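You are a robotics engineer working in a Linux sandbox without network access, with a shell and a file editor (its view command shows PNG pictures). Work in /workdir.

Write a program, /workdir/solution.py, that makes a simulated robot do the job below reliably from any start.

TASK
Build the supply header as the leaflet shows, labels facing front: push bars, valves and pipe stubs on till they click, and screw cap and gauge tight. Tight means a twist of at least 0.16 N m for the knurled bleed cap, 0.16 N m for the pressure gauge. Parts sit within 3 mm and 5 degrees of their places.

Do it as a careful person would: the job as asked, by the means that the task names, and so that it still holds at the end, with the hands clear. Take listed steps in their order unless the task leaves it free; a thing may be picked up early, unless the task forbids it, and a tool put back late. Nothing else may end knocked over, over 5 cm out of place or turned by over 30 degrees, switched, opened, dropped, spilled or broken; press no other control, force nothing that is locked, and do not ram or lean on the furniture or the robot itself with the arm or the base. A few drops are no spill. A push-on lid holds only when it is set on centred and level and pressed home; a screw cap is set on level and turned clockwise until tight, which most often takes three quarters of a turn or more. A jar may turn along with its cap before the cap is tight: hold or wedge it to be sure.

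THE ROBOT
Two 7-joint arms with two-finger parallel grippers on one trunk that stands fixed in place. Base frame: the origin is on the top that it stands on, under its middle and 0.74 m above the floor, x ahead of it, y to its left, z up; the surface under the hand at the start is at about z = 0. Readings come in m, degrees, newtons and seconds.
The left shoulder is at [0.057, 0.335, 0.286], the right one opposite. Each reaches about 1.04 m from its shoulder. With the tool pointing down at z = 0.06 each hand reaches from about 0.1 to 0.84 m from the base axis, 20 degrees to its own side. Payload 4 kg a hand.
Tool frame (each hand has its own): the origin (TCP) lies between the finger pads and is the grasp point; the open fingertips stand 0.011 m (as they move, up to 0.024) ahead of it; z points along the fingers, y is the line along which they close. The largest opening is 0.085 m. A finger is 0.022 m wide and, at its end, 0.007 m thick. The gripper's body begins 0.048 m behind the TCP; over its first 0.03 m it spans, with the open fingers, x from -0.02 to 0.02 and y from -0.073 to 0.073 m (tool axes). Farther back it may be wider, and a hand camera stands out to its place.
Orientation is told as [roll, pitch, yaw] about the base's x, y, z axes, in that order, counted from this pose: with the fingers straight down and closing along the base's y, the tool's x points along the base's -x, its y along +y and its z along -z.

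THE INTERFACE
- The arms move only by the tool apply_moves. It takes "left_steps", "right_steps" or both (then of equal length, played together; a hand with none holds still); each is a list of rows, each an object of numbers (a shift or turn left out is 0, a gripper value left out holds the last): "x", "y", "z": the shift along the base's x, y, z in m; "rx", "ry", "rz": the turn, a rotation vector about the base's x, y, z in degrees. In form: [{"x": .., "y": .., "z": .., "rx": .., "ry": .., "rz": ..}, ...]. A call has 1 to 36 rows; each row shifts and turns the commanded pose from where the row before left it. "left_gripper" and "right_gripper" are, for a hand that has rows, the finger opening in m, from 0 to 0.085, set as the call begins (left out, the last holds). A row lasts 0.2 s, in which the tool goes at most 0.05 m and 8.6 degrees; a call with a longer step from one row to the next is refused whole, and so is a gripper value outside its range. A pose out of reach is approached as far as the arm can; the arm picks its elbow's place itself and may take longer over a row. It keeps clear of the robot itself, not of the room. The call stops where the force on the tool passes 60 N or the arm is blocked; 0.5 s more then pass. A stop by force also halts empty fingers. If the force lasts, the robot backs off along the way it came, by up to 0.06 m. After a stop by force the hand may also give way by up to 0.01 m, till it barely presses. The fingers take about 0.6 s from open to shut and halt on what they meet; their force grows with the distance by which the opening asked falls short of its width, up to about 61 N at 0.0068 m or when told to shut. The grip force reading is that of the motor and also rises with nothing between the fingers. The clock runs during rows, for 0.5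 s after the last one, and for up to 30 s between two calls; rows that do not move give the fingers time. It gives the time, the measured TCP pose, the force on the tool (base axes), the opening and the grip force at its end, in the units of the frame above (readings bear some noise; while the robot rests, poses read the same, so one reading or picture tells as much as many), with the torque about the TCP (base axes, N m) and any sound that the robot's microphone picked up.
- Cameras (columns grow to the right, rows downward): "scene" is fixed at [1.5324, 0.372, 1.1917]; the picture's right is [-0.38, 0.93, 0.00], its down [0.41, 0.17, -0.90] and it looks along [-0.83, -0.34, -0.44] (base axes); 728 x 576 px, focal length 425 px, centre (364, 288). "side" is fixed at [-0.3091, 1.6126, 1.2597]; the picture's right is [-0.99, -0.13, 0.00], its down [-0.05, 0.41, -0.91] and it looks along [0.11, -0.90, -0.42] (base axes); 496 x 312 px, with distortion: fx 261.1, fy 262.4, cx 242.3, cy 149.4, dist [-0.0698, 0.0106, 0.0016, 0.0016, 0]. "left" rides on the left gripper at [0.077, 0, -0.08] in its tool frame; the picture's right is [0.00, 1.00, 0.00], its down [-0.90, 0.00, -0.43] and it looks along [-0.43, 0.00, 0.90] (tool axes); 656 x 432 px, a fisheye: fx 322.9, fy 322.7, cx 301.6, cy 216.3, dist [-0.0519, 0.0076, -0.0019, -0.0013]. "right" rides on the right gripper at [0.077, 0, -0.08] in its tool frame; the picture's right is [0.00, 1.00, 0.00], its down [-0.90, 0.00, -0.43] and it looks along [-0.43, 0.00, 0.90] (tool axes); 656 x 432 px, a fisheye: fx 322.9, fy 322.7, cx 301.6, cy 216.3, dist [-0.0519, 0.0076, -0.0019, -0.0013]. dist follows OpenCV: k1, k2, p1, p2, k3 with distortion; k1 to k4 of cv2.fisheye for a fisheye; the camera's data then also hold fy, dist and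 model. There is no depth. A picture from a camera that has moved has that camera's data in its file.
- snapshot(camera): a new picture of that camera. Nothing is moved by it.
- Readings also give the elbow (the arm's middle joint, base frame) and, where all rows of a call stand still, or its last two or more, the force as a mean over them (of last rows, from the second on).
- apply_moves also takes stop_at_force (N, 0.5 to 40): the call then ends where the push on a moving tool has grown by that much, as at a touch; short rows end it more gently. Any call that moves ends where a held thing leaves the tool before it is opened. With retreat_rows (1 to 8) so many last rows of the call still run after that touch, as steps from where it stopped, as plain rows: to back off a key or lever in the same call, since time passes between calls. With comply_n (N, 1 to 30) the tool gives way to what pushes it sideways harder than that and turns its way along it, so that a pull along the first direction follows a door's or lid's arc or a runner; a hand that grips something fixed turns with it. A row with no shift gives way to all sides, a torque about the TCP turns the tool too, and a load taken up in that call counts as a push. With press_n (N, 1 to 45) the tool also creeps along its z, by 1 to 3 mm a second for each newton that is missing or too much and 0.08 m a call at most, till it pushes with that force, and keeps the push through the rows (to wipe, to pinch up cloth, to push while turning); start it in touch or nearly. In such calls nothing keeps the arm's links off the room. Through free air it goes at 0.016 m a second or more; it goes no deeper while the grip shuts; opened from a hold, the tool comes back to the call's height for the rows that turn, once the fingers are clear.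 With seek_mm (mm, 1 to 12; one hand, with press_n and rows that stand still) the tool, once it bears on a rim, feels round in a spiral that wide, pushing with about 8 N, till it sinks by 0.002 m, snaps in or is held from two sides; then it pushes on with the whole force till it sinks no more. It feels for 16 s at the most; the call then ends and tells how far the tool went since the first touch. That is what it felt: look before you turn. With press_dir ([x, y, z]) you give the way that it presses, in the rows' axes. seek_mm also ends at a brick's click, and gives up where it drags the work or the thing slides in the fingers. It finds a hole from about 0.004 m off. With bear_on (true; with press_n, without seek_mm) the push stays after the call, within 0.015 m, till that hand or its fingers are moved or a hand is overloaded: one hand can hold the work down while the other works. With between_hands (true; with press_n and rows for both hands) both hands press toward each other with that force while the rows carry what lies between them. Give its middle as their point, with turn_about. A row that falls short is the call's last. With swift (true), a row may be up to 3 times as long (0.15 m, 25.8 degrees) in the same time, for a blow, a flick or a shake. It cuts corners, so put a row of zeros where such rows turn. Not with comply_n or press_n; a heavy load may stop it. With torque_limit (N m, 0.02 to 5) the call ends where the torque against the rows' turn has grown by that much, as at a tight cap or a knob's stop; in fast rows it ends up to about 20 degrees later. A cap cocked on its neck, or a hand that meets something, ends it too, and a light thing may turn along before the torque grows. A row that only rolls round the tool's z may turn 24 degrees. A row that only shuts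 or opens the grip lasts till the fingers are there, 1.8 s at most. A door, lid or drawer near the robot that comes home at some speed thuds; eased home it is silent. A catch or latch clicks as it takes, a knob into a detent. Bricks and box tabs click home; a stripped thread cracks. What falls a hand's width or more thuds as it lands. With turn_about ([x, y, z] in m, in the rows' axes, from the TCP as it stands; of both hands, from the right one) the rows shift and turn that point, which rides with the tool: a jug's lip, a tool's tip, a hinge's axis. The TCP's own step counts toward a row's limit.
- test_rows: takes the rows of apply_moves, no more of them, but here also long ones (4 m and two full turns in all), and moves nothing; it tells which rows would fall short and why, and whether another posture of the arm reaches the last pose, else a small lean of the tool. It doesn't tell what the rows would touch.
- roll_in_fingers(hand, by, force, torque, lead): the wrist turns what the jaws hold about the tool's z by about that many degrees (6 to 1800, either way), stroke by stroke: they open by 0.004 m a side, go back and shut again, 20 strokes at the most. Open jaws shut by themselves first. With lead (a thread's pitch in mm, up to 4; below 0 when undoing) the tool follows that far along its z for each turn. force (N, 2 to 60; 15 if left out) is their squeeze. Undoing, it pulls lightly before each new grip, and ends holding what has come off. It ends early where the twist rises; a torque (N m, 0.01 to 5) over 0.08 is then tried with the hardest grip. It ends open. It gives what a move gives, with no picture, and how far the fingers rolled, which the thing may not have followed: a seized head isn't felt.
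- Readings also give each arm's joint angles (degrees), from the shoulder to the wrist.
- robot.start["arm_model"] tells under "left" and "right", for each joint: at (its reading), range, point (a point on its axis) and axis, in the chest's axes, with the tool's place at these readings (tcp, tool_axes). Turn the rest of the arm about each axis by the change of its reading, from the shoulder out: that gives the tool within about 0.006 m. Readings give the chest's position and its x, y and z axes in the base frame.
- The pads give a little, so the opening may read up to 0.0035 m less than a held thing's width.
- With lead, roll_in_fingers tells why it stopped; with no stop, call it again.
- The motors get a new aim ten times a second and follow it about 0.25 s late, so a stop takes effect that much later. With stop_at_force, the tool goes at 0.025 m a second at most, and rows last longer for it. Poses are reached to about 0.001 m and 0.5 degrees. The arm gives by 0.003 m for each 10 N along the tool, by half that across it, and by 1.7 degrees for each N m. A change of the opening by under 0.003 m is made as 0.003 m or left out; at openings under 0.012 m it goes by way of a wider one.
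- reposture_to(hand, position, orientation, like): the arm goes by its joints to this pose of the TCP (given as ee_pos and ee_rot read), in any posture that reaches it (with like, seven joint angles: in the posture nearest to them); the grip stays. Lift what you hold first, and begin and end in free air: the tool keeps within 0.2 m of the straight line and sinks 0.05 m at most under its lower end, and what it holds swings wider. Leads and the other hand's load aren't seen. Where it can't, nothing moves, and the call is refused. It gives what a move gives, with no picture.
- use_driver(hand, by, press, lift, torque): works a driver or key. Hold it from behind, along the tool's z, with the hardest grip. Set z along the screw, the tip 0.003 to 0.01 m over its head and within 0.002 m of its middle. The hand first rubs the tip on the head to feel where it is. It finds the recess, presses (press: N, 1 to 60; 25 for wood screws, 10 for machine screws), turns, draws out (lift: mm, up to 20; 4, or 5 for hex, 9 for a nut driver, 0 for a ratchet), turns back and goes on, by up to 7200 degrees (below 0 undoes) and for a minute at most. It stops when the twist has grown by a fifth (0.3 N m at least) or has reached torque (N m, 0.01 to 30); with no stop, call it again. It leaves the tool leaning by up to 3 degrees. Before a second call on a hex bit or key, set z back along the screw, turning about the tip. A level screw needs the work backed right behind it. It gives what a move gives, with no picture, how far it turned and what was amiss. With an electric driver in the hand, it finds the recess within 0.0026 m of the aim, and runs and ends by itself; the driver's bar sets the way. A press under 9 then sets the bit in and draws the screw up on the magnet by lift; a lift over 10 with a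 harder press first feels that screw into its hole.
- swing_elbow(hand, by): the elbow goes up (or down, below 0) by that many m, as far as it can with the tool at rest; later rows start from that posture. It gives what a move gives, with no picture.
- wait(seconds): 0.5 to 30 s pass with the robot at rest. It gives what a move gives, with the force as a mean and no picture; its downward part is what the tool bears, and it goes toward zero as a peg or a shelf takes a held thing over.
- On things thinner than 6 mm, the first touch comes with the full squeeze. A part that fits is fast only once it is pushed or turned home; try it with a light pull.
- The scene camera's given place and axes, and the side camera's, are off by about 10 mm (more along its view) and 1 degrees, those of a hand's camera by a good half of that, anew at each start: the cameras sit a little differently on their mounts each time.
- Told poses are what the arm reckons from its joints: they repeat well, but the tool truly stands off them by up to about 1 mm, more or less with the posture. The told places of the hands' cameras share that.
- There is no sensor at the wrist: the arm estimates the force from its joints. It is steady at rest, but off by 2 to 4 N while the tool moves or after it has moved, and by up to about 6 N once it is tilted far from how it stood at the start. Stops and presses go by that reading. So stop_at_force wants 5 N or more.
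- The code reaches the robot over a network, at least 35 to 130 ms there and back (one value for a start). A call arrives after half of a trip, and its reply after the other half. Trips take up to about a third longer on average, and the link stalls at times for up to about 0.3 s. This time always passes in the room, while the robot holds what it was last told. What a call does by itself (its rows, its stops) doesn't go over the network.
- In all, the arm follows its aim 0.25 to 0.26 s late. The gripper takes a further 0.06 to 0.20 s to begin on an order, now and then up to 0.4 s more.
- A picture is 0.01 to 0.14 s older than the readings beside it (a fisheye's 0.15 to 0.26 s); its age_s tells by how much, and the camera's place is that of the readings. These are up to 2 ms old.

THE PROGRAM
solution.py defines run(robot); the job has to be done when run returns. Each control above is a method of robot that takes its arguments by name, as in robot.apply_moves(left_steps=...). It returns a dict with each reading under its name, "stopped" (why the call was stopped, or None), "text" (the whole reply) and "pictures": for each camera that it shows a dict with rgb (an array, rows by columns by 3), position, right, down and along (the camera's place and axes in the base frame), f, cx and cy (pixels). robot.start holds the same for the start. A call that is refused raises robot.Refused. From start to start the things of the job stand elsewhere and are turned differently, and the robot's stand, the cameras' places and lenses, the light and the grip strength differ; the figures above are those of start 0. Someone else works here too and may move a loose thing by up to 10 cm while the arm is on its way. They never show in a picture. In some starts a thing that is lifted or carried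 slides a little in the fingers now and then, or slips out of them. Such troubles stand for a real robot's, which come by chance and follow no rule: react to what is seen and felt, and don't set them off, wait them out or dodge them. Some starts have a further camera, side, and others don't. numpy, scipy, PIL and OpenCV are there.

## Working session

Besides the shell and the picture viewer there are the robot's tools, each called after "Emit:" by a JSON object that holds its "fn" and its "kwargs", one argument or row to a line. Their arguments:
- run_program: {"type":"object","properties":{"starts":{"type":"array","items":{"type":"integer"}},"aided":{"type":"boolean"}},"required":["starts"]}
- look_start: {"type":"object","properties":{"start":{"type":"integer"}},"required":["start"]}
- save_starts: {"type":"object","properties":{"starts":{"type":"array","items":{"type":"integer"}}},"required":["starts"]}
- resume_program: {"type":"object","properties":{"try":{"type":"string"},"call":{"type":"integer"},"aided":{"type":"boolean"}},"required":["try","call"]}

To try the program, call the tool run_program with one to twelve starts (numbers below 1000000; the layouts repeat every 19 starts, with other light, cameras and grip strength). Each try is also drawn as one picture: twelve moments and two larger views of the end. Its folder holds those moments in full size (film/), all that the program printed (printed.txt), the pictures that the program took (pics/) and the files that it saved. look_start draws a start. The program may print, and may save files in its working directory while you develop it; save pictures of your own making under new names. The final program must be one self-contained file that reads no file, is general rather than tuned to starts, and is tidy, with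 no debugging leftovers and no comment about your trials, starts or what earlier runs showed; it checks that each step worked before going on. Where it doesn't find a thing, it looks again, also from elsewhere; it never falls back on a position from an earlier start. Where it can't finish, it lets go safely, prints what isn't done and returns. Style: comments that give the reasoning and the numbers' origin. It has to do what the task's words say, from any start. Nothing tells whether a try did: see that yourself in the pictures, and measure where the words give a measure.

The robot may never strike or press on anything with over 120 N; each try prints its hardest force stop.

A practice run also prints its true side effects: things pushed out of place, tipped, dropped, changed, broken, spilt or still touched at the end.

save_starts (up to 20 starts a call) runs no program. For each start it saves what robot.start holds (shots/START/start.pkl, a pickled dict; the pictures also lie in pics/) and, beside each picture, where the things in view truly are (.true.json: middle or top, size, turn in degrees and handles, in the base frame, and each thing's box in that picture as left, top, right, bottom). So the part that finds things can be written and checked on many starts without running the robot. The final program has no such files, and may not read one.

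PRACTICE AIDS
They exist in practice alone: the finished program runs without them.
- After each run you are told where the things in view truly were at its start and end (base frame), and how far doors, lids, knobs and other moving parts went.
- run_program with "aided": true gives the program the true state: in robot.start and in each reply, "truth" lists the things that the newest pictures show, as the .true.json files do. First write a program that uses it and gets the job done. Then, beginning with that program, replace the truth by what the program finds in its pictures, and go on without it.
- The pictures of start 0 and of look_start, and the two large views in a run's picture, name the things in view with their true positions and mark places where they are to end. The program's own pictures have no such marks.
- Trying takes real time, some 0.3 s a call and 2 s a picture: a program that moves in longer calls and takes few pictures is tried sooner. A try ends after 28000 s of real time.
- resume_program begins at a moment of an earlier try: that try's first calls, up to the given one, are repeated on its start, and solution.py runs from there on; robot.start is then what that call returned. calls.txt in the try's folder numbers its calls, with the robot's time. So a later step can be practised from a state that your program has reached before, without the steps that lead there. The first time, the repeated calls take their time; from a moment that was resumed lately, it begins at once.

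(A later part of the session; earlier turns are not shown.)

```bash
cd /workdir; for s in 229 239 236; do echo == $s; python3 - $s <<'E'
import pickle,sys,numpy as np
rec=pickle.load(open(f'/workdir/runs/022_start{sys.argv[1]}/rec.pkl','rb')); prev={}
for e in rec[1:]:
    if 'pic' not in e or not e['truth']: continue
    for t in e['truth']:
        if t['name']=='red valve' and t['centre'][2]>.078 and t['centre'][2]<.09:
            k=round(t['centre'][1]/.057*1.0+0.25); v=(t['centre'],t['yaw'],t['tilt'])
            if k in prev and (abs(prev[k][1]-v[1])>1 or prev[k][2]!=v[2]): print(round(e['reply']['time']),e.get('tag'),prev[k],'->',v)
            prev[k]=v
E
grep -E "INJECTED|pushed|SWEEP|aisle" runs/022_start$s/log.txt | sed 's/rod from \[[^]]*\]//' | cut -c1-130 | head -9; done
```

```text
== 229
512 inspect ([0.303, 0.428, 0.082], -90.0, 1) -> ([0.303, 0.428, 0.082], -90.0, 0)
534 inspect ([0.303, 0.485, 0.082], -91.0, 0) -> ([0.303, 0.485, 0.082], -88.0, 1)
556 inspect ([0.303, 0.485, 0.082], -88.0, 1) -> ([0.303, 0.485, 0.082], -90.0, 1)
802 inspect ([0.303, 0.485, 0.082], -90.0, 1) -> ([0.303, 0.485, 0.082], -90.0, 0)
1582 hand ([0.303, 0.371, 0.082], -91.0, 0) -> ([0.303, 0.371, 0.082], -89.0, 2)
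1743 hand ([0.303, 0.371, 0.082], -89.0, 2) -> ([0.304, 0.369, 0.083], -70.0, 2)
 825.7 TROUBLE INJECTED DROP of blue valve at [0.265 0.383 0.201]
 892.7 blue valve right cost 7.9 SWEEP  hand 1 lean [  0. -24.] yaw 180 at [267. 439.  26.] by [  -0. -182.   -0.]
 945.2 TROUBLE the blue stub met something on its way into the aisle
1037.3 blue valve right cost 7.9 SWEEP  hand 0 lean [  0. -24.] yaw 180 at [267. 439.  26.] by [  -0. -182.   -0.]
1097.8 TROUBLE the blue stub met something on its way into the aisle
1194.1 blue valve right cost 7.8 SWEEP  hand 0 lean [  0. -24.] yaw 180 at [267. 439.  26.] by [  -0. -182.   -0.]
1257.8 TROUBLE the blue stub met something on its way into the aisle
1351.7 blue valve right cost 8.0 SWEEP  hand 0 lean [  0. -24.] yaw 180 at [267. 438.  26.] by [  -0. -181.   -0.]
1411.7 TROUBLE the blue stub met something on its way into the aisle
== 239
741 inspect ([0.303, 0.128, 0.083], -91.0, 2) -> ([0.303, 0.128, 0.082], -91.0, 1)
774 inspect ([0.303, 0.185, 0.083], -88.0, 2) -> ([0.303, 0.185, 0.082], -88.0, 1)
916 hand ([0.303, 0.128, 0.082], -91.0, 1) -> ([0.304, 0.128, 0.083], -89.0, 3)
916 hand ([0.303, 0.185, 0.082], -88.0, 1) -> ([0.303, 0.185, 0.082], -88.0, 0)
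 799.3 TROUBLE INJECTED DROP of blue valve at [0.266 0.124 0.201]
 969.0 TROUBLE INJECTED DROP of blue valve at [0.269 0.065 0.186]
1041.4 blue valve left cost 5.2 SWEEP  hand 0 lean [ 0. -0.] yaw -180 at [263. 171.  26.] by [   0. -213.   -0.]
1100.5   pushed (1.0 -118.7 0.9|0.5 0.0 -0.0) [1.1 0.4 0.6]
1203.7 blue valve left cost 13.7 SWEEP  hand 0 lean [  0. -15.] yaw -180 at [261. -32.  26.] by [ -0. 275.   0.]
1274.8   pushed (6.4 184.0 1.5|-1.4 -1.2 -0.3) [ 2.4 -1.9 -0.1]
1383.2 blue valve left cost 10.7 SWEEP  hand 1 lean [  0. -15.] yaw -180 at [267. 229.  26.] by [   0. -271.   -0.]
1455.0   pushed (3.0 -173.1 0.8|1.1 -0.7 0.4) [ 0.  -0.6 -0.6]
1558.6 blue valve left cost 14.0 SWEEP  hand 0 lean [  0. -15.] yaw -180 at [261. -30.  26.] by [ -0. 273.   0.]
== 236
811 inspect ([0.303, 0.128, 0.082], -91.0, 0) -> ([0.303, 0.128, 0.082], -91.0, 1)
861 inspect ([0.303, 0.128, 0.082], -91.0, 1) -> ([0.303, 0.128, 0.082], -91.0, 0)
861 inspect ([0.303, 0.185, 0.082], -90.0, 0) -> ([0.303, 0.185, 0.082], -90.0, 1)
897 None ([0.302, 0.071, 0.082], -92.0, 0) -> ([0.303, 0.071, 0.082], -90.0, 1)
1020 hand ([0.303, 0.128, 0.082], -91.0, 0) -> ([0.302, 0.127, 0.083], -91.0, 3)
1804 hand ([0.302, 0.127, 0.083], -91.0, 3) -> ([0.302, 0.127, 0.083], -91.0, 2)
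2119 hand ([0.303, 0.071, 0.082], -90.0, 1) -> ([0.303, 0.071, 0.082], -90.0, 0)
 890.7 TROUBLE INJECTED DROP of blue valve at [0.27  0.109 0.202]
1151.6 TROUBLE INJECTED DROP of blue valve at [0.269 0.152 0.186]
1224.2 blue valve right cost 17.5 SWEEP  hand 10 lean [ 0. -0.] yaw 0 at [262. 204.  26.] by [   0. -147.   -0.]
1291.0   pushed (4.9 -106.0 1.8|0.4 -0.1 -0.0) [1.7 0.5 1.3]
1395.1 blue valve right cost 7.7 SWEEP  hand 0 lean [ 0. -0.] yaw -180 at [258. 140.  26.] by [   0. -182.   -0.]
1460.5   pushed (2.4 -82.3 2.5|1.0 -0.8 0.1) [1.5 0.6 1.3]
1556.7 blue valve right cost 12.6 SWEEP  hand 0 lean [ 0. -0.] yaw -180 at [263.  -9.  26.] by [ -0. 251.   1.]
1625.8   pushed (0.1 251.3 -0.1|0.1 -0.2 0.0) [ 0.6 -2.3  0.5]
1718.4 blue valve right cost 3.2 SWEEP  hand 0 lean [ 0. -0.] yaw -180 at [262. 229.  26.] by [   0. -272.   -1.]
```

```bash
cd /workdir; md5sum solution.py dev/keep/solution_020.py /tmp/solution_020.py runs/020_start211/solution.py; wc -l solution.py; ls runs | tail -15; df -h /workdir | tail -1
```

```text
da7cf26d5d90f09d194817401280f4f3  solution.py
da7cf26d5d90f09d194817401280f4f3  dev/keep/solution_020.py
da7cf26d5d90f09d194817401280f4f3  /tmp/solution_020.py
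da7cf26d5d90f09d194817401280f4f3  runs/020_start211/solution.py
2042 solution.py
021_start223
021_start224
021_start227
022_start228
022_start229
022_start230
022_start231
022_start232
022_start233
022_start234
022_start235
022_start236
022_start237
022_start238
022_start239
/dev/vda        252G  3.4G   78G   5% /
```

```bash
cd /workdir; sed -n 1,520p solution.py
```

```text
"""Builds the supply header in the leaflet's order.

Both hands' cameras first go round the board. Models of the parts are fitted to these pictures, which
also calibrates the cameras and maps how high everything else stands. For each step a planner then
picks the part, the arm and the grasp; a part that lies, or that can't be fitted in any grasp that
it offers, is first set down in a better way. Each grasp is checked by the opening and in a picture,
each push by its click, each thread by its torque, and each fitted part in another picture.
"""
import copy
import functools
import itertools

import cv2
import numpy as np
from scipy import ndimage
from scipy.optimize import linear_sum_assignment
from scipy.spatial import ConvexHull
from scipy.spatial.transform import Rotation

MM = 0.001
UP = np.array([0.0, 0.0, 1.0])


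class Trouble(Exception):
    """A step went wrong in a way that calls for a new look and another attempt."""


# ----------------------------------------------------------------------------------------------
# Poses (4 x 4 matrices; metres and degrees)
# ----------------------------------------------------------------------------------------------

def shift(*xyz):
    pose = np.eye(4)
    pose[:3, 3] = np.ravel(xyz)
    return pose


def spin(vector):
    """The turn by a rotation vector in radians."""
    pose = np.eye(4)
    pose[:3, :3] = cv2.Rodrigues(np.asarray(vector, float))[0]
    return pose


def turn(axis, degrees):
    return spin(np.eye(3)["xyz".index(axis)] * np.radians(degrees))


def inverse(pose):
    back = np.eye(4)
    back[:3, :3] = pose[:3, :3].T
    back[:3, 3] = -pose[:3, 3] @ pose[:3, :3]
    return back


def carry(pose, points):
    return points @ pose[:3, :3].T + pose[:3, 3]


def raised(pose, height):
    return shift(0, 0, height) @ pose


def moved_to(pose, position):
    return shift(position - pose[:3, 3]) @ pose


def between(start, end):
    """Shift and rotation vector (radians), in base axes, that lead from one pose to another."""
    rotation = Rotation.from_matrix(end[:3, :3] @ start[:3, :3].T)
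    return np.r_[end[:3, 3] - start[:3, 3], rotation.as_rotvec()]


def stepped(pose, step):
    return moved_to(spin(step[3:]) @ pose, pose[:3, 3] + step[:3])


def wrapped(degrees):
    return (degrees + 180) % 360 - 180


def heading(vector):
    return np.degrees(np.arctan2(vector[1], vector[0]))


def angle(a, b):
    return np.degrees(np.arccos(np.clip(a @ b / np.sqrt((a @ a) * (b @ b)), -1, 1)))


def close(a, b, millimetres, degrees):
    step = between(a, b)
    return np.linalg.norm(step[:3]) < millimetres * MM and np.linalg.norm(step[3:]) < np.radians(degrees)


HAND_DOWN = np.diag([-1.0, 1.0, -1.0, 1.0])     # the tool's axes at roll = pitch = yaw = 0


def tool_pose(position, yaw=0.0, pitch=0.0):
    return shift(position) @ turn("z", yaw) @ turn("y", pitch) @ HAND_DOWN


def yaw_and_lean(tool):
    """Splits a tool's attitude into a yaw and the lean (rotation vector) that comes before it."""
    x, y, z, w = Rotation.from_matrix((tool @ HAND_DOWN)[:3, :3]).as_quat()
    yaw = wrapped(np.degrees(2 * np.arctan2(z, w)))
    return yaw, between(HAND_DOWN, turn("z", -yaw) @ tool)[3:]


# ----------------------------------------------------------------------------------------------
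# The arms
# ----------------------------------------------------------------------------------------------

SWIVEL = 75     # up to this angle the elbow stays above the shoulder, and so above the leaflet


def as_row(step):
    values = np.r_[step[:3], np.degrees(step[3:])]
    return dict(zip(("x", "y", "z", "rx", "ry", "rz"), map(float, values)))


class Arm:
    """One arm: its readings, its kinematics and its moves."""

    def __init__(self, robot, name):
        self.robot, self.name = robot, name
        model = robot.start["arm_model"][name]
        chest = shift(robot.start["chest position"])
        chest[:3, :3] = np.transpose(robot.start["chest axes"])
        self.at = np.radians(model["at"])
        self.low, self.high = np.radians(model["range"]).T
        self.points = carry(chest, np.array(model["point"]))
        self.axes = np.array(model["axis"]) @ chest[:3, :3].T
        self.axes /= np.linalg.norm(self.axes, axis=1, keepdims=True)
        self.shoulder = self.points[1]
        self.clicked = False            # since this was last reset
        self.read(robot.start)
        self.home = self.pose
        self.wrist = np.linalg.norm(self.points[5] - self.pose[:3, 3])    # behind the TCP
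        self.mount = np.zeros(6)        # how its camera sits off the told place
        self.parked = False
        self.barred = []                # poses to which it has found no way

    def read(self, reply):
        self.pose = shift(reply[self.name + "_ee_pos"])
        attitude = Rotation.from_euler("xyz", reply[self.name + "_ee_rot"], degrees=True)
        self.pose[:3, :3] = attitude.as_matrix() @ HAND_DOWN[:3, :3]
        self.joints = np.radians(reply[self.name + "_joint angles"])
        self.opening = reply[self.name + "_grip_width"]
        self.clicked |= any(line.startswith("heard") and "snap" in line for line in reply.get("text", "").split("\n"))
        return reply

    # ---- kinematics

    def chain(self, joints):
        """Tool pose, Jacobian and joint points at these joint angles."""
        link, points, axes = np.eye(4), np.zeros((7, 3)), np.zeros((7, 3))
        for i, change in enumerate(joints - self.at):
            points[i], axes[i] = carry(link, self.points[i]), link[:3, :3] @ self.axes[i]
            step = spin(self.axes[i] * change)
            step[:3, 3] = self.points[i] - step[:3, :3] @ self.points[i]
            link = link @ step
        tool = link @ self.home
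        return tool, np.c_[np.cross(axes, tool[:3, 3] - points), axes].T, points

    def solve(self, goal, joints, reserve=0):
        """The joint angles for a pose by the least joint motion, as the robot's rows go; or None."""
        margin = np.radians(reserve) * (np.arange(7) != 3)
        low, high = self.low + margin, self.high - margin
        joints = np.clip(joints, low, high)
        for _ in range(40):
            tool, jacobian, _ = self.chain(joints)
            error = between(tool, goal)
            if np.abs(error).max() < 5e-4:
                return joints
            free = np.ones(7, bool)
            for _ in range(3):
                active = jacobian * free
                step = active.T @ np.linalg.solve(active @ active.T + 1e-4 * np.eye(6), error)
                stuck = ((joints <= low) & (step < 0)) | ((joints >= high) & (step > 0))
                if not stuck.any():
                    break
                free &= ~stuck
            joints = np.clip(joints + step / max(1, np.abs(step).max() / 0.3), low, high)
        return None

    def room(self, joints):
        """Degrees from each joint to its nearer end, but for the elbow, which goes by the reach alone."""
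        return np.degrees(np.delete(np.minimum(joints - self.low, self.high - joints), 3))

    def follow(self, poses, joints, reserve):
        """How handy a run through these poses is from this posture (more is better), or None if it fails.

        No joint may come within the reserve of its end, where the arm would make do by swinging its
        elbow in a way that is hard to foresee. The swivel is the elbow's angle from its highest place;
        its reserve, if there is to be any, is 10 degrees.
        """
        swivel, least = 0, 30
        needed = np.minimum(self.room(joints) - 0.5, reserve)
        for pose in poses:
            joints = self.solve(pose, joints)
            if joints is None or (self.room(joints) < needed).any():
                return None
            elbow, wrist = self.chain(joints)[2][[3, 5]] - self.shoulder
            swivel = max(swivel, angle(np.cross(wrist, elbow), np.cross(wrist, UP)))
            least = min(least, self.room(joints).min())
        return least / 60 + np.cos(np.radians(swivel)) if swivel < SWIVEL - (10 if reserve else 0) else None

    def wrist_at(self, tool):
        return tool[:3, 3] - self.wrist * tool[:3, 2]

    def stretch(self, tool):
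        """Distance from shoulder to wrist, which the elbow's range confines."""
        return np.linalg.norm(self.wrist_at(tool) - self.shoulder)

    def reaches(self, tool):
        # The elbow's ends (145 and 2 degrees) give 0.243 and 0.735 m; the rest is a reserve for
        # corrections and for the lead of the command while pressing.
        return 0.253 < self.stretch(tool) < 0.715 and not any(close(tool, pose, 60, 35) for pose in self.barred)

    def azimuth(self, position):
        return heading(position - self.shoulder)

    def postures(self, poses, reserve):
        """Distinct postures at the first pose from which all the others follow, the handiest first."""
        tried, found, facing = [], [], np.sign(self.axes[0, 2]) * self.azimuth(self.wrist_at(poses[0]))
        for twist, roll in itertools.product((0, -50, 50), (-120, 0, 120)):
            joints = self.solve(poses[0], np.radians([facing + twist, 25, twist, 95, 0, 60, roll]), reserve)
            if joints is not None and all(np.abs(joints - other).max() > np.radians(15) for other in tried):
                tried.append(joints)
                found.append((self.follow(poses, joints, reserve), joints))
        return [joints for _, joints in sorted((entry for entry in found if entry[0]), key=lambda entry: -entry[0])]

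    # ---- moves

    def rows(self, rows, grip=None, **options):
        if grip is not None:
            options[self.name + "_gripper"] = float(np.clip(grip, 0, 0.085))
        self.parked = False
        return self.read(self.robot.apply_moves(**{self.name + "_steps": rows}, **options))

    def rows_through(self, poses, stride):
        """Rows from the measured pose on; a row may be 0.05 m and 8.6 degrees long."""
        rows = []
        for start, end in zip([self.pose] + poses, poses):
            step = between(start, end)
            count = max(np.linalg.norm(step[:3]) / stride, np.degrees(np.linalg.norm(step[3:])) / 8.4)
            count = max(1, int(np.ceil(count)))
            rows += [as_row(step / count)] * count
        return rows

    def move(self, poses, stride=0.045, grip=None, exact=True):
        """Goes through the poses in straight lines; anything that ends the move early is trouble."""
        rows = self.rows_through(list(poses), stride)
        for first in range(0, len(rows), 36):
            reply = self.rows(rows[first:first + 36], grip)
            if reply["stopped"] or (exact and "out of reach" in reply["text"]):
                raise Trouble(f"{self.name} arm: {reply['stopped'] or 'a pose was out of reach'}")

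    def touch(self, goal, force):
        """Goes slowly toward the goal till it is there or meets that much force."""
        return self.rows(self.rows_through([goal], 0.005), stop_at_force=force)

    def press(self, force, rows=8, **options):
        return self.rows([{}] * rows, press_n=force, press_dir=[0, 0, -1], **options)

    def rise(self, height):
        """Straight up and slowly, as when fingers or a part have to come clear of something."""
        self.move([raised(self.pose, height)], stride=0.015, exact=False)

    def grip(self, opening):
        """A single row that stands still lasts till the fingers are there."""
        return self.rows([{}], grip=opening)

    def can(self, poses):
        """Asks the robot itself, which also knows where the arm would meet its own body."""
        poses = poses[::-1][::len(poses) // 36 + 1][::-1]
        rows = [as_row(between(a, b)) for a, b in zip([self.pose] + poses, poses)]
        try:
            return "fall short" not in self.robot.test_rows(**{self.name + "_steps": rows})["text"]
        except self.robot.Refused:
            return False

    def arc(self, start, end, long_way):
        """Poses that swing round the arm's own foot instead of cutting across it."""
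        (yaw0, lean0), (yaw1, lean1) = yaw_and_lean(start), yaw_and_lean(end)
        yaw = wrapped(yaw1 - yaw0)
        yaw -= 360 * np.sign(yaw) * long_way
        polar0, polar1 = ([np.linalg.norm((p[:3, 3] - self.shoulder)[:2]), self.azimuth(p[:3, 3]), p[2, 3]]
                          for p in (start, end))
        change = np.subtract(polar1, polar0)
        length = np.linalg.norm([change[0], np.radians(change[1]) * max(polar0[0], polar1[0]), change[2]])
        turned = abs(yaw) + np.degrees(np.linalg.norm(lean1 - lean0))
        poses = []
        for part in np.linspace(0, 1, int(max(length / 0.085, turned / 16)) + 2)[1:]:
            radius, azimuth, z = polar0 + part * change
            position = self.shoulder * [1, 1, 0] + carry(turn("z", azimuth), np.array([radius, 0, z]))
            poses.append(shift(position) @ turn("z", yaw0 + part * yaw)
                         @ spin(lean0 + part * (lean1 - lean0)) @ HAND_DOWN)
        return poses

    def aloft(self, tool, height):
        """The pose above this one at that height at least, drawn in where that is too far."""
        high = raised(tool, max(0, height - tool[2, 3]))
        inward = (self.shoulder - high[:3, 3]) * [1, 1, 0]
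        while self.stretch(high) > 0.725:
            high = shift(0.01 * inward) @ high
        return high

    def overhead(self, tool):
        """Upright under the wrist, so high that a change of posture, which may sink 0.05 m, clears the leaflet."""
        return self.aloft(tool_pose(self.wrist_at(tool) * [1, 1, 0], yaw_and_lean(tool)[0]), 0.38)

    def travel(self, goal, height, then=(), grip=None, reserves=(3,)):
        """Up to a safe height, across and down to the goal, in a posture that suits what follows."""
        start, landing = self.aloft(self.pose, height), [self.aloft(goal, height), goal]
        for reserve, long_way in itertools.product(reserves, (False, True)):
            path = [start] + self.arc(start, landing[0], long_way) + [goal]
            if self.follow(path + list(then), self.joints, reserve) and self.can(path + list(then)):
                return self.move(path, grip=grip)
        # With a joint at its end the rise may fall a little short, which the change of posture makes good.
        self.move([start, self.overhead(self.pose)], grip=grip, exact=False)
        over = self.overhead(goal)
        onward = [over] + landing + list(then)
        for joints in (self.postures(onward, 3) or self.postures(onward, 0))[:3]:
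            try:
                reply = self.read(self.robot.reposture_to(hand=self.name, position=over[:3, 3].tolist(),
                                                          orientation=[0, 0, float(yaw_and_lean(over)[0])],
                                                          like=np.degrees(joints).tolist()))
            except self.robot.Refused:
                continue
            if reply["stopped"]:
                raise Trouble(f"{self.name} arm: {reply['stopped']}")
            if self.can(landing + list(then)):
                return self.move(landing)
        self.barred.append(goal)
        raise Trouble(f"{self.name} arm: no way to {goal[:3, 3].round(3)}")

    def park(self):
        """Stretched out to its own side, so that even its upper arm leans away from the work."""
        if not self.parked:
            # The work lies before the left shoulder, so that arm has to swing much farther aside.
            azimuth, reach, z = (80, 0.59, 0.35) if self.name == "left" else (-25, 0.36, 0.4)
            spot = self.shoulder * [1, 1, 0] + carry(turn("z", azimuth), np.array([reach, 0, z]))
            self.travel(tool_pose(spot, azimuth - 120), 0.3)
            self.parked = True



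# ----------------------------------------------------------------------------------------------
# Shapes (given in mm, as measured in calibrated close-up pictures)
# ----------------------------------------------------------------------------------------------

GREY, WOOD, BRASS, COPPER, RED, BLUE, BLACK, WHITE = range(8)


class Solid:
    """A convex piece of one colour: the planes of its faces, and points along its edges."""

    def __init__(self, corners, colour):
        self.corners, self.colour = np.array(corners, float) * MM, colour
        self.middle = self.corners.mean(axis=0)
        self.radius = np.linalg.norm(self.corners - self.middle, axis=1).max()
        hull = ConvexHull(self.corners)
        self.planes = np.unique(hull.equations.round(7), axis=0)
        points, along, faces = [], [], []
        for face, corner in itertools.product(range(len(hull.simplices)), range(3)):
            other = hull.neighbors[face, corner]
            normals = hull.equations[[face, other], :3]
            if other > face and normals[0] @ normals[1] < 0.9999:
                start, end = self.corners[np.delete(hull.simplices[face], corner)]
                length = np.linalg.norm(end - start)
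                count = int(np.ceil(length / max(2 * MM, length / 40)))
                points += [start + (end - start) * (i + 0.5) / count for i in range(count)]
                along += [(end - start) / length] * count
                faces += [normals] * count
        self.points, self.along, self.faces = np.array(points), np.array(along), np.array(faces)

    def moved(self, pose):
        other, rotation = copy.copy(self), pose[:3, :3].T
        other.corners, other.middle, other.points = (carry(pose, p) for p in (self.corners, self.middle, self.points))
        other.along, other.faces = self.along @ rotation, self.faces @ rotation
        other.planes = self.planes @ inverse(pose)
        return other

    def depth(self, origin, rays):
        """How far these unit rays go till they meet it."""
        depth = np.full(len(rays), np.inf)
        near = passing(origin, rays, self.middle, self.radius)
        if near.any():
            slope = rays[near] @ self.planes[:, :3].T + 1e-12
            reach = -(self.planes[:, :3] @ origin + self.planes[:, 3]) / slope
            enter = np.where(slope < 0, reach, 0).max(axis=1)
            leave = np.where(slope > 0, reach, np.inf).min(axis=1)
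            depth[near] = np.where((enter < leave) & (enter > 0.02), enter, np.inf)    # not the camera's own case
        return depth


def passing(origin, rays, middle, radius):
    offset = middle - origin
    return offset @ offset - np.maximum(rays @ offset, 0) ** 2 < radius ** 2


def block(xs, ys, zs, colour):
    return Solid(list(itertools.product(xs, ys, zs)), colour)


def lathe(profile, colour, y=0.0):
    """A round piece about an upright axis, from pairs of height and diameter."""
    around = np.radians(np.arange(0, 360, 12))
    return Solid([(d / 2 * np.cos(a), y + d / 2 * np.sin(a), z) for z, d in profile for a in around], colour)


class Shape:
    """Solids in a thing's own frame: z up as it stands in the header, the origin under its foot."""

    def __init__(self, solids):
        self.solids = solids
        self.corners = np.vstack([solid.corners for solid in solids])
        self.middle = (self.corners.min(axis=0) + self.corners.max(axis=0)) / 2
        self.radius = np.linalg.norm(self.corners - self.middle, axis=1).max()

    def skin(self):
        """Points all over it, closer together on its smaller pieces."""
        skin = []
        for solid in self.solids:
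            halves = (solid.corners[:, None] + solid.corners).reshape(-1, 3) / 2
            points = np.vstack([solid.corners, solid.points, halves])
            cells = np.round(points / min(solid.radius / 5, 0.02))
            skin.append(points[np.unique(cells, axis=0, return_index=True)[1]])
        return np.vstack(skin)


class Thing:
    """A shape at a pose in the base frame."""

    def __init__(self, shape, pose):
        self.shape, self.pose = shape, pose

    @property
    def middle(self):
        return carry(self.pose, self.shape.middle)

    @property
    def corners(self):
        return carry(self.pose, self.shape.corners)

    def overlaps(self, other):
        """Seen from above, they share over a third of the smaller one's outline."""
        outlines = [cv2.convexHull(np.float32(thing.corners[:, :2] / MM)) for thing in (self, other)]
        return cv2.intersectConvexConvex(*outlines)[0] > min(map(cv2.contourArea, outlines)) / 3


class Group(Thing):
    """Things that are fixed to each other, as one thing whose frame starts as the base's."""

    def __init__(self, things):
        solids = [solid.moved(thing.pose) for thing in things for solid in thing.shape.solids]
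        super().__init__(Shape(solids), np.eye(4))


def cast(things, origin, rays):
    """The depth of what each ray meets first, and its colour; the table lies behind everything."""
    depth, colour = np.full(len(rays), np.inf), np.full(len(rays), GREY)
    for thing in things:
        near = np.flatnonzero(passing(origin, rays, thing.middle, thing.shape.radius))
        if len(near):
            start, local = carry(inverse(thing.pose), origin), rays[near] @ thing.pose[:3, :3]
            for solid in thing.shape.solids:
                met = solid.depth(start, local)
                first = met < depth[near]
                depth[near[first]], colour[near[first]] = met[first], solid.colour
    return depth, colour


# Every frame is chosen so that in the finished header its axes are the board's: labels and handles
# face -x, which is the front, and the nipples are at the -y end.
ROWS = {RED: 42, BLUE: -42}         # x of the hot and the cold clips on the board
SPIGOTS, NIPPLE = (85, 28, -29), -83    # y on a bar
BOARD_TOP, CLIP_FLOOR, CAP_HEIGHT = 18, 24, 17.6


def board_shape():
    solids = [block((-80, 80), (-145, 145), (0, BOARD_TOP), WOOD)]
    for (colour, x), end in itertools.product(ROWS.items(), (1, -1)):
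        solids.append(block((x - 18.4, x + 18.4), (90, 119) if end > 0 else (-124, -95), (18, CLIP_FLOOR), colour))
        tab = ((13.3, 24), (18.4, 24), (18.4, 44), (16.3, 44), (13.3, 40))
        solids += [Solid([(x + side * out, end * y, z) for out, z in tab for y in (99, 115)], colour)
                   for side in (1, -1)]
        wall = ((118.5, 24), (124, 24), (124, 35.6), (121, 35.6), (118.5, 32))
        solids.append(Solid([(x + out, end * y, z) for y, z in wall for out in (-12, 12)], colour))
    return Shape(solids)


def bar_shape(colour):
    section = ((13, 0), (13, 21.5), (8.8, 26))
    solids = [Solid([(side * x, y, z) for x, z in section for side in (1, -1) for y in (-118, 118)], BRASS),
              block((-13.2, -12.5), (-90, 90), (6, 18.7), colour),
              lathe([(26, 18), (32, 18)], BRASS, NIPPLE), lathe([(32, 9.8), (41.7, 9.8)], BRASS, NIPPLE)]
    solids += [block((-7.5, 7.5), (y - 13, y + 13), (25.5, 26.2), colour) for y in (56.5, -0.5)]
    for y in SPIGOTS:
        solids += [lathe([(26, 20.7), (30.4, 20.7)], BRASS, y), lathe([(30.4, 15.2), (50, 15.2)], COPPER, y),
                   lathe([(49.5, 12.5), (50.1, 12.5)], BLACK, y)]
    return Shape(solids)


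def valve_shape(colour):
    return Shape([lathe([(0, 25), (1, 27), (20, 27), (21.5, 23)], BRASS), lathe([(21.5, 23), (32.5, 23)], BRASS),
                  lathe([(32.5, 23), (34, 27), (49.5, 27), (51, 24)], BRASS), lathe([(51, 23), (54, 23)], colour),
                  block((-17, -10), (-3, 3), (24, 30), BRASS), block((-22, -17), (-4.8, 4.8), (11.7, 42.3), colour)])


def stub_shape(colour):
    return Shape([lathe([(0, 15), (62.3, 15)], colour), lathe([(62.3, 16.8), (69, 16.8), (70.8, 14)], BLACK)])


def cap_shape():
    return Shape([lathe([(0, 28), (16.5, 28), (CAP_HEIGHT, 26)], BRASS)])
```

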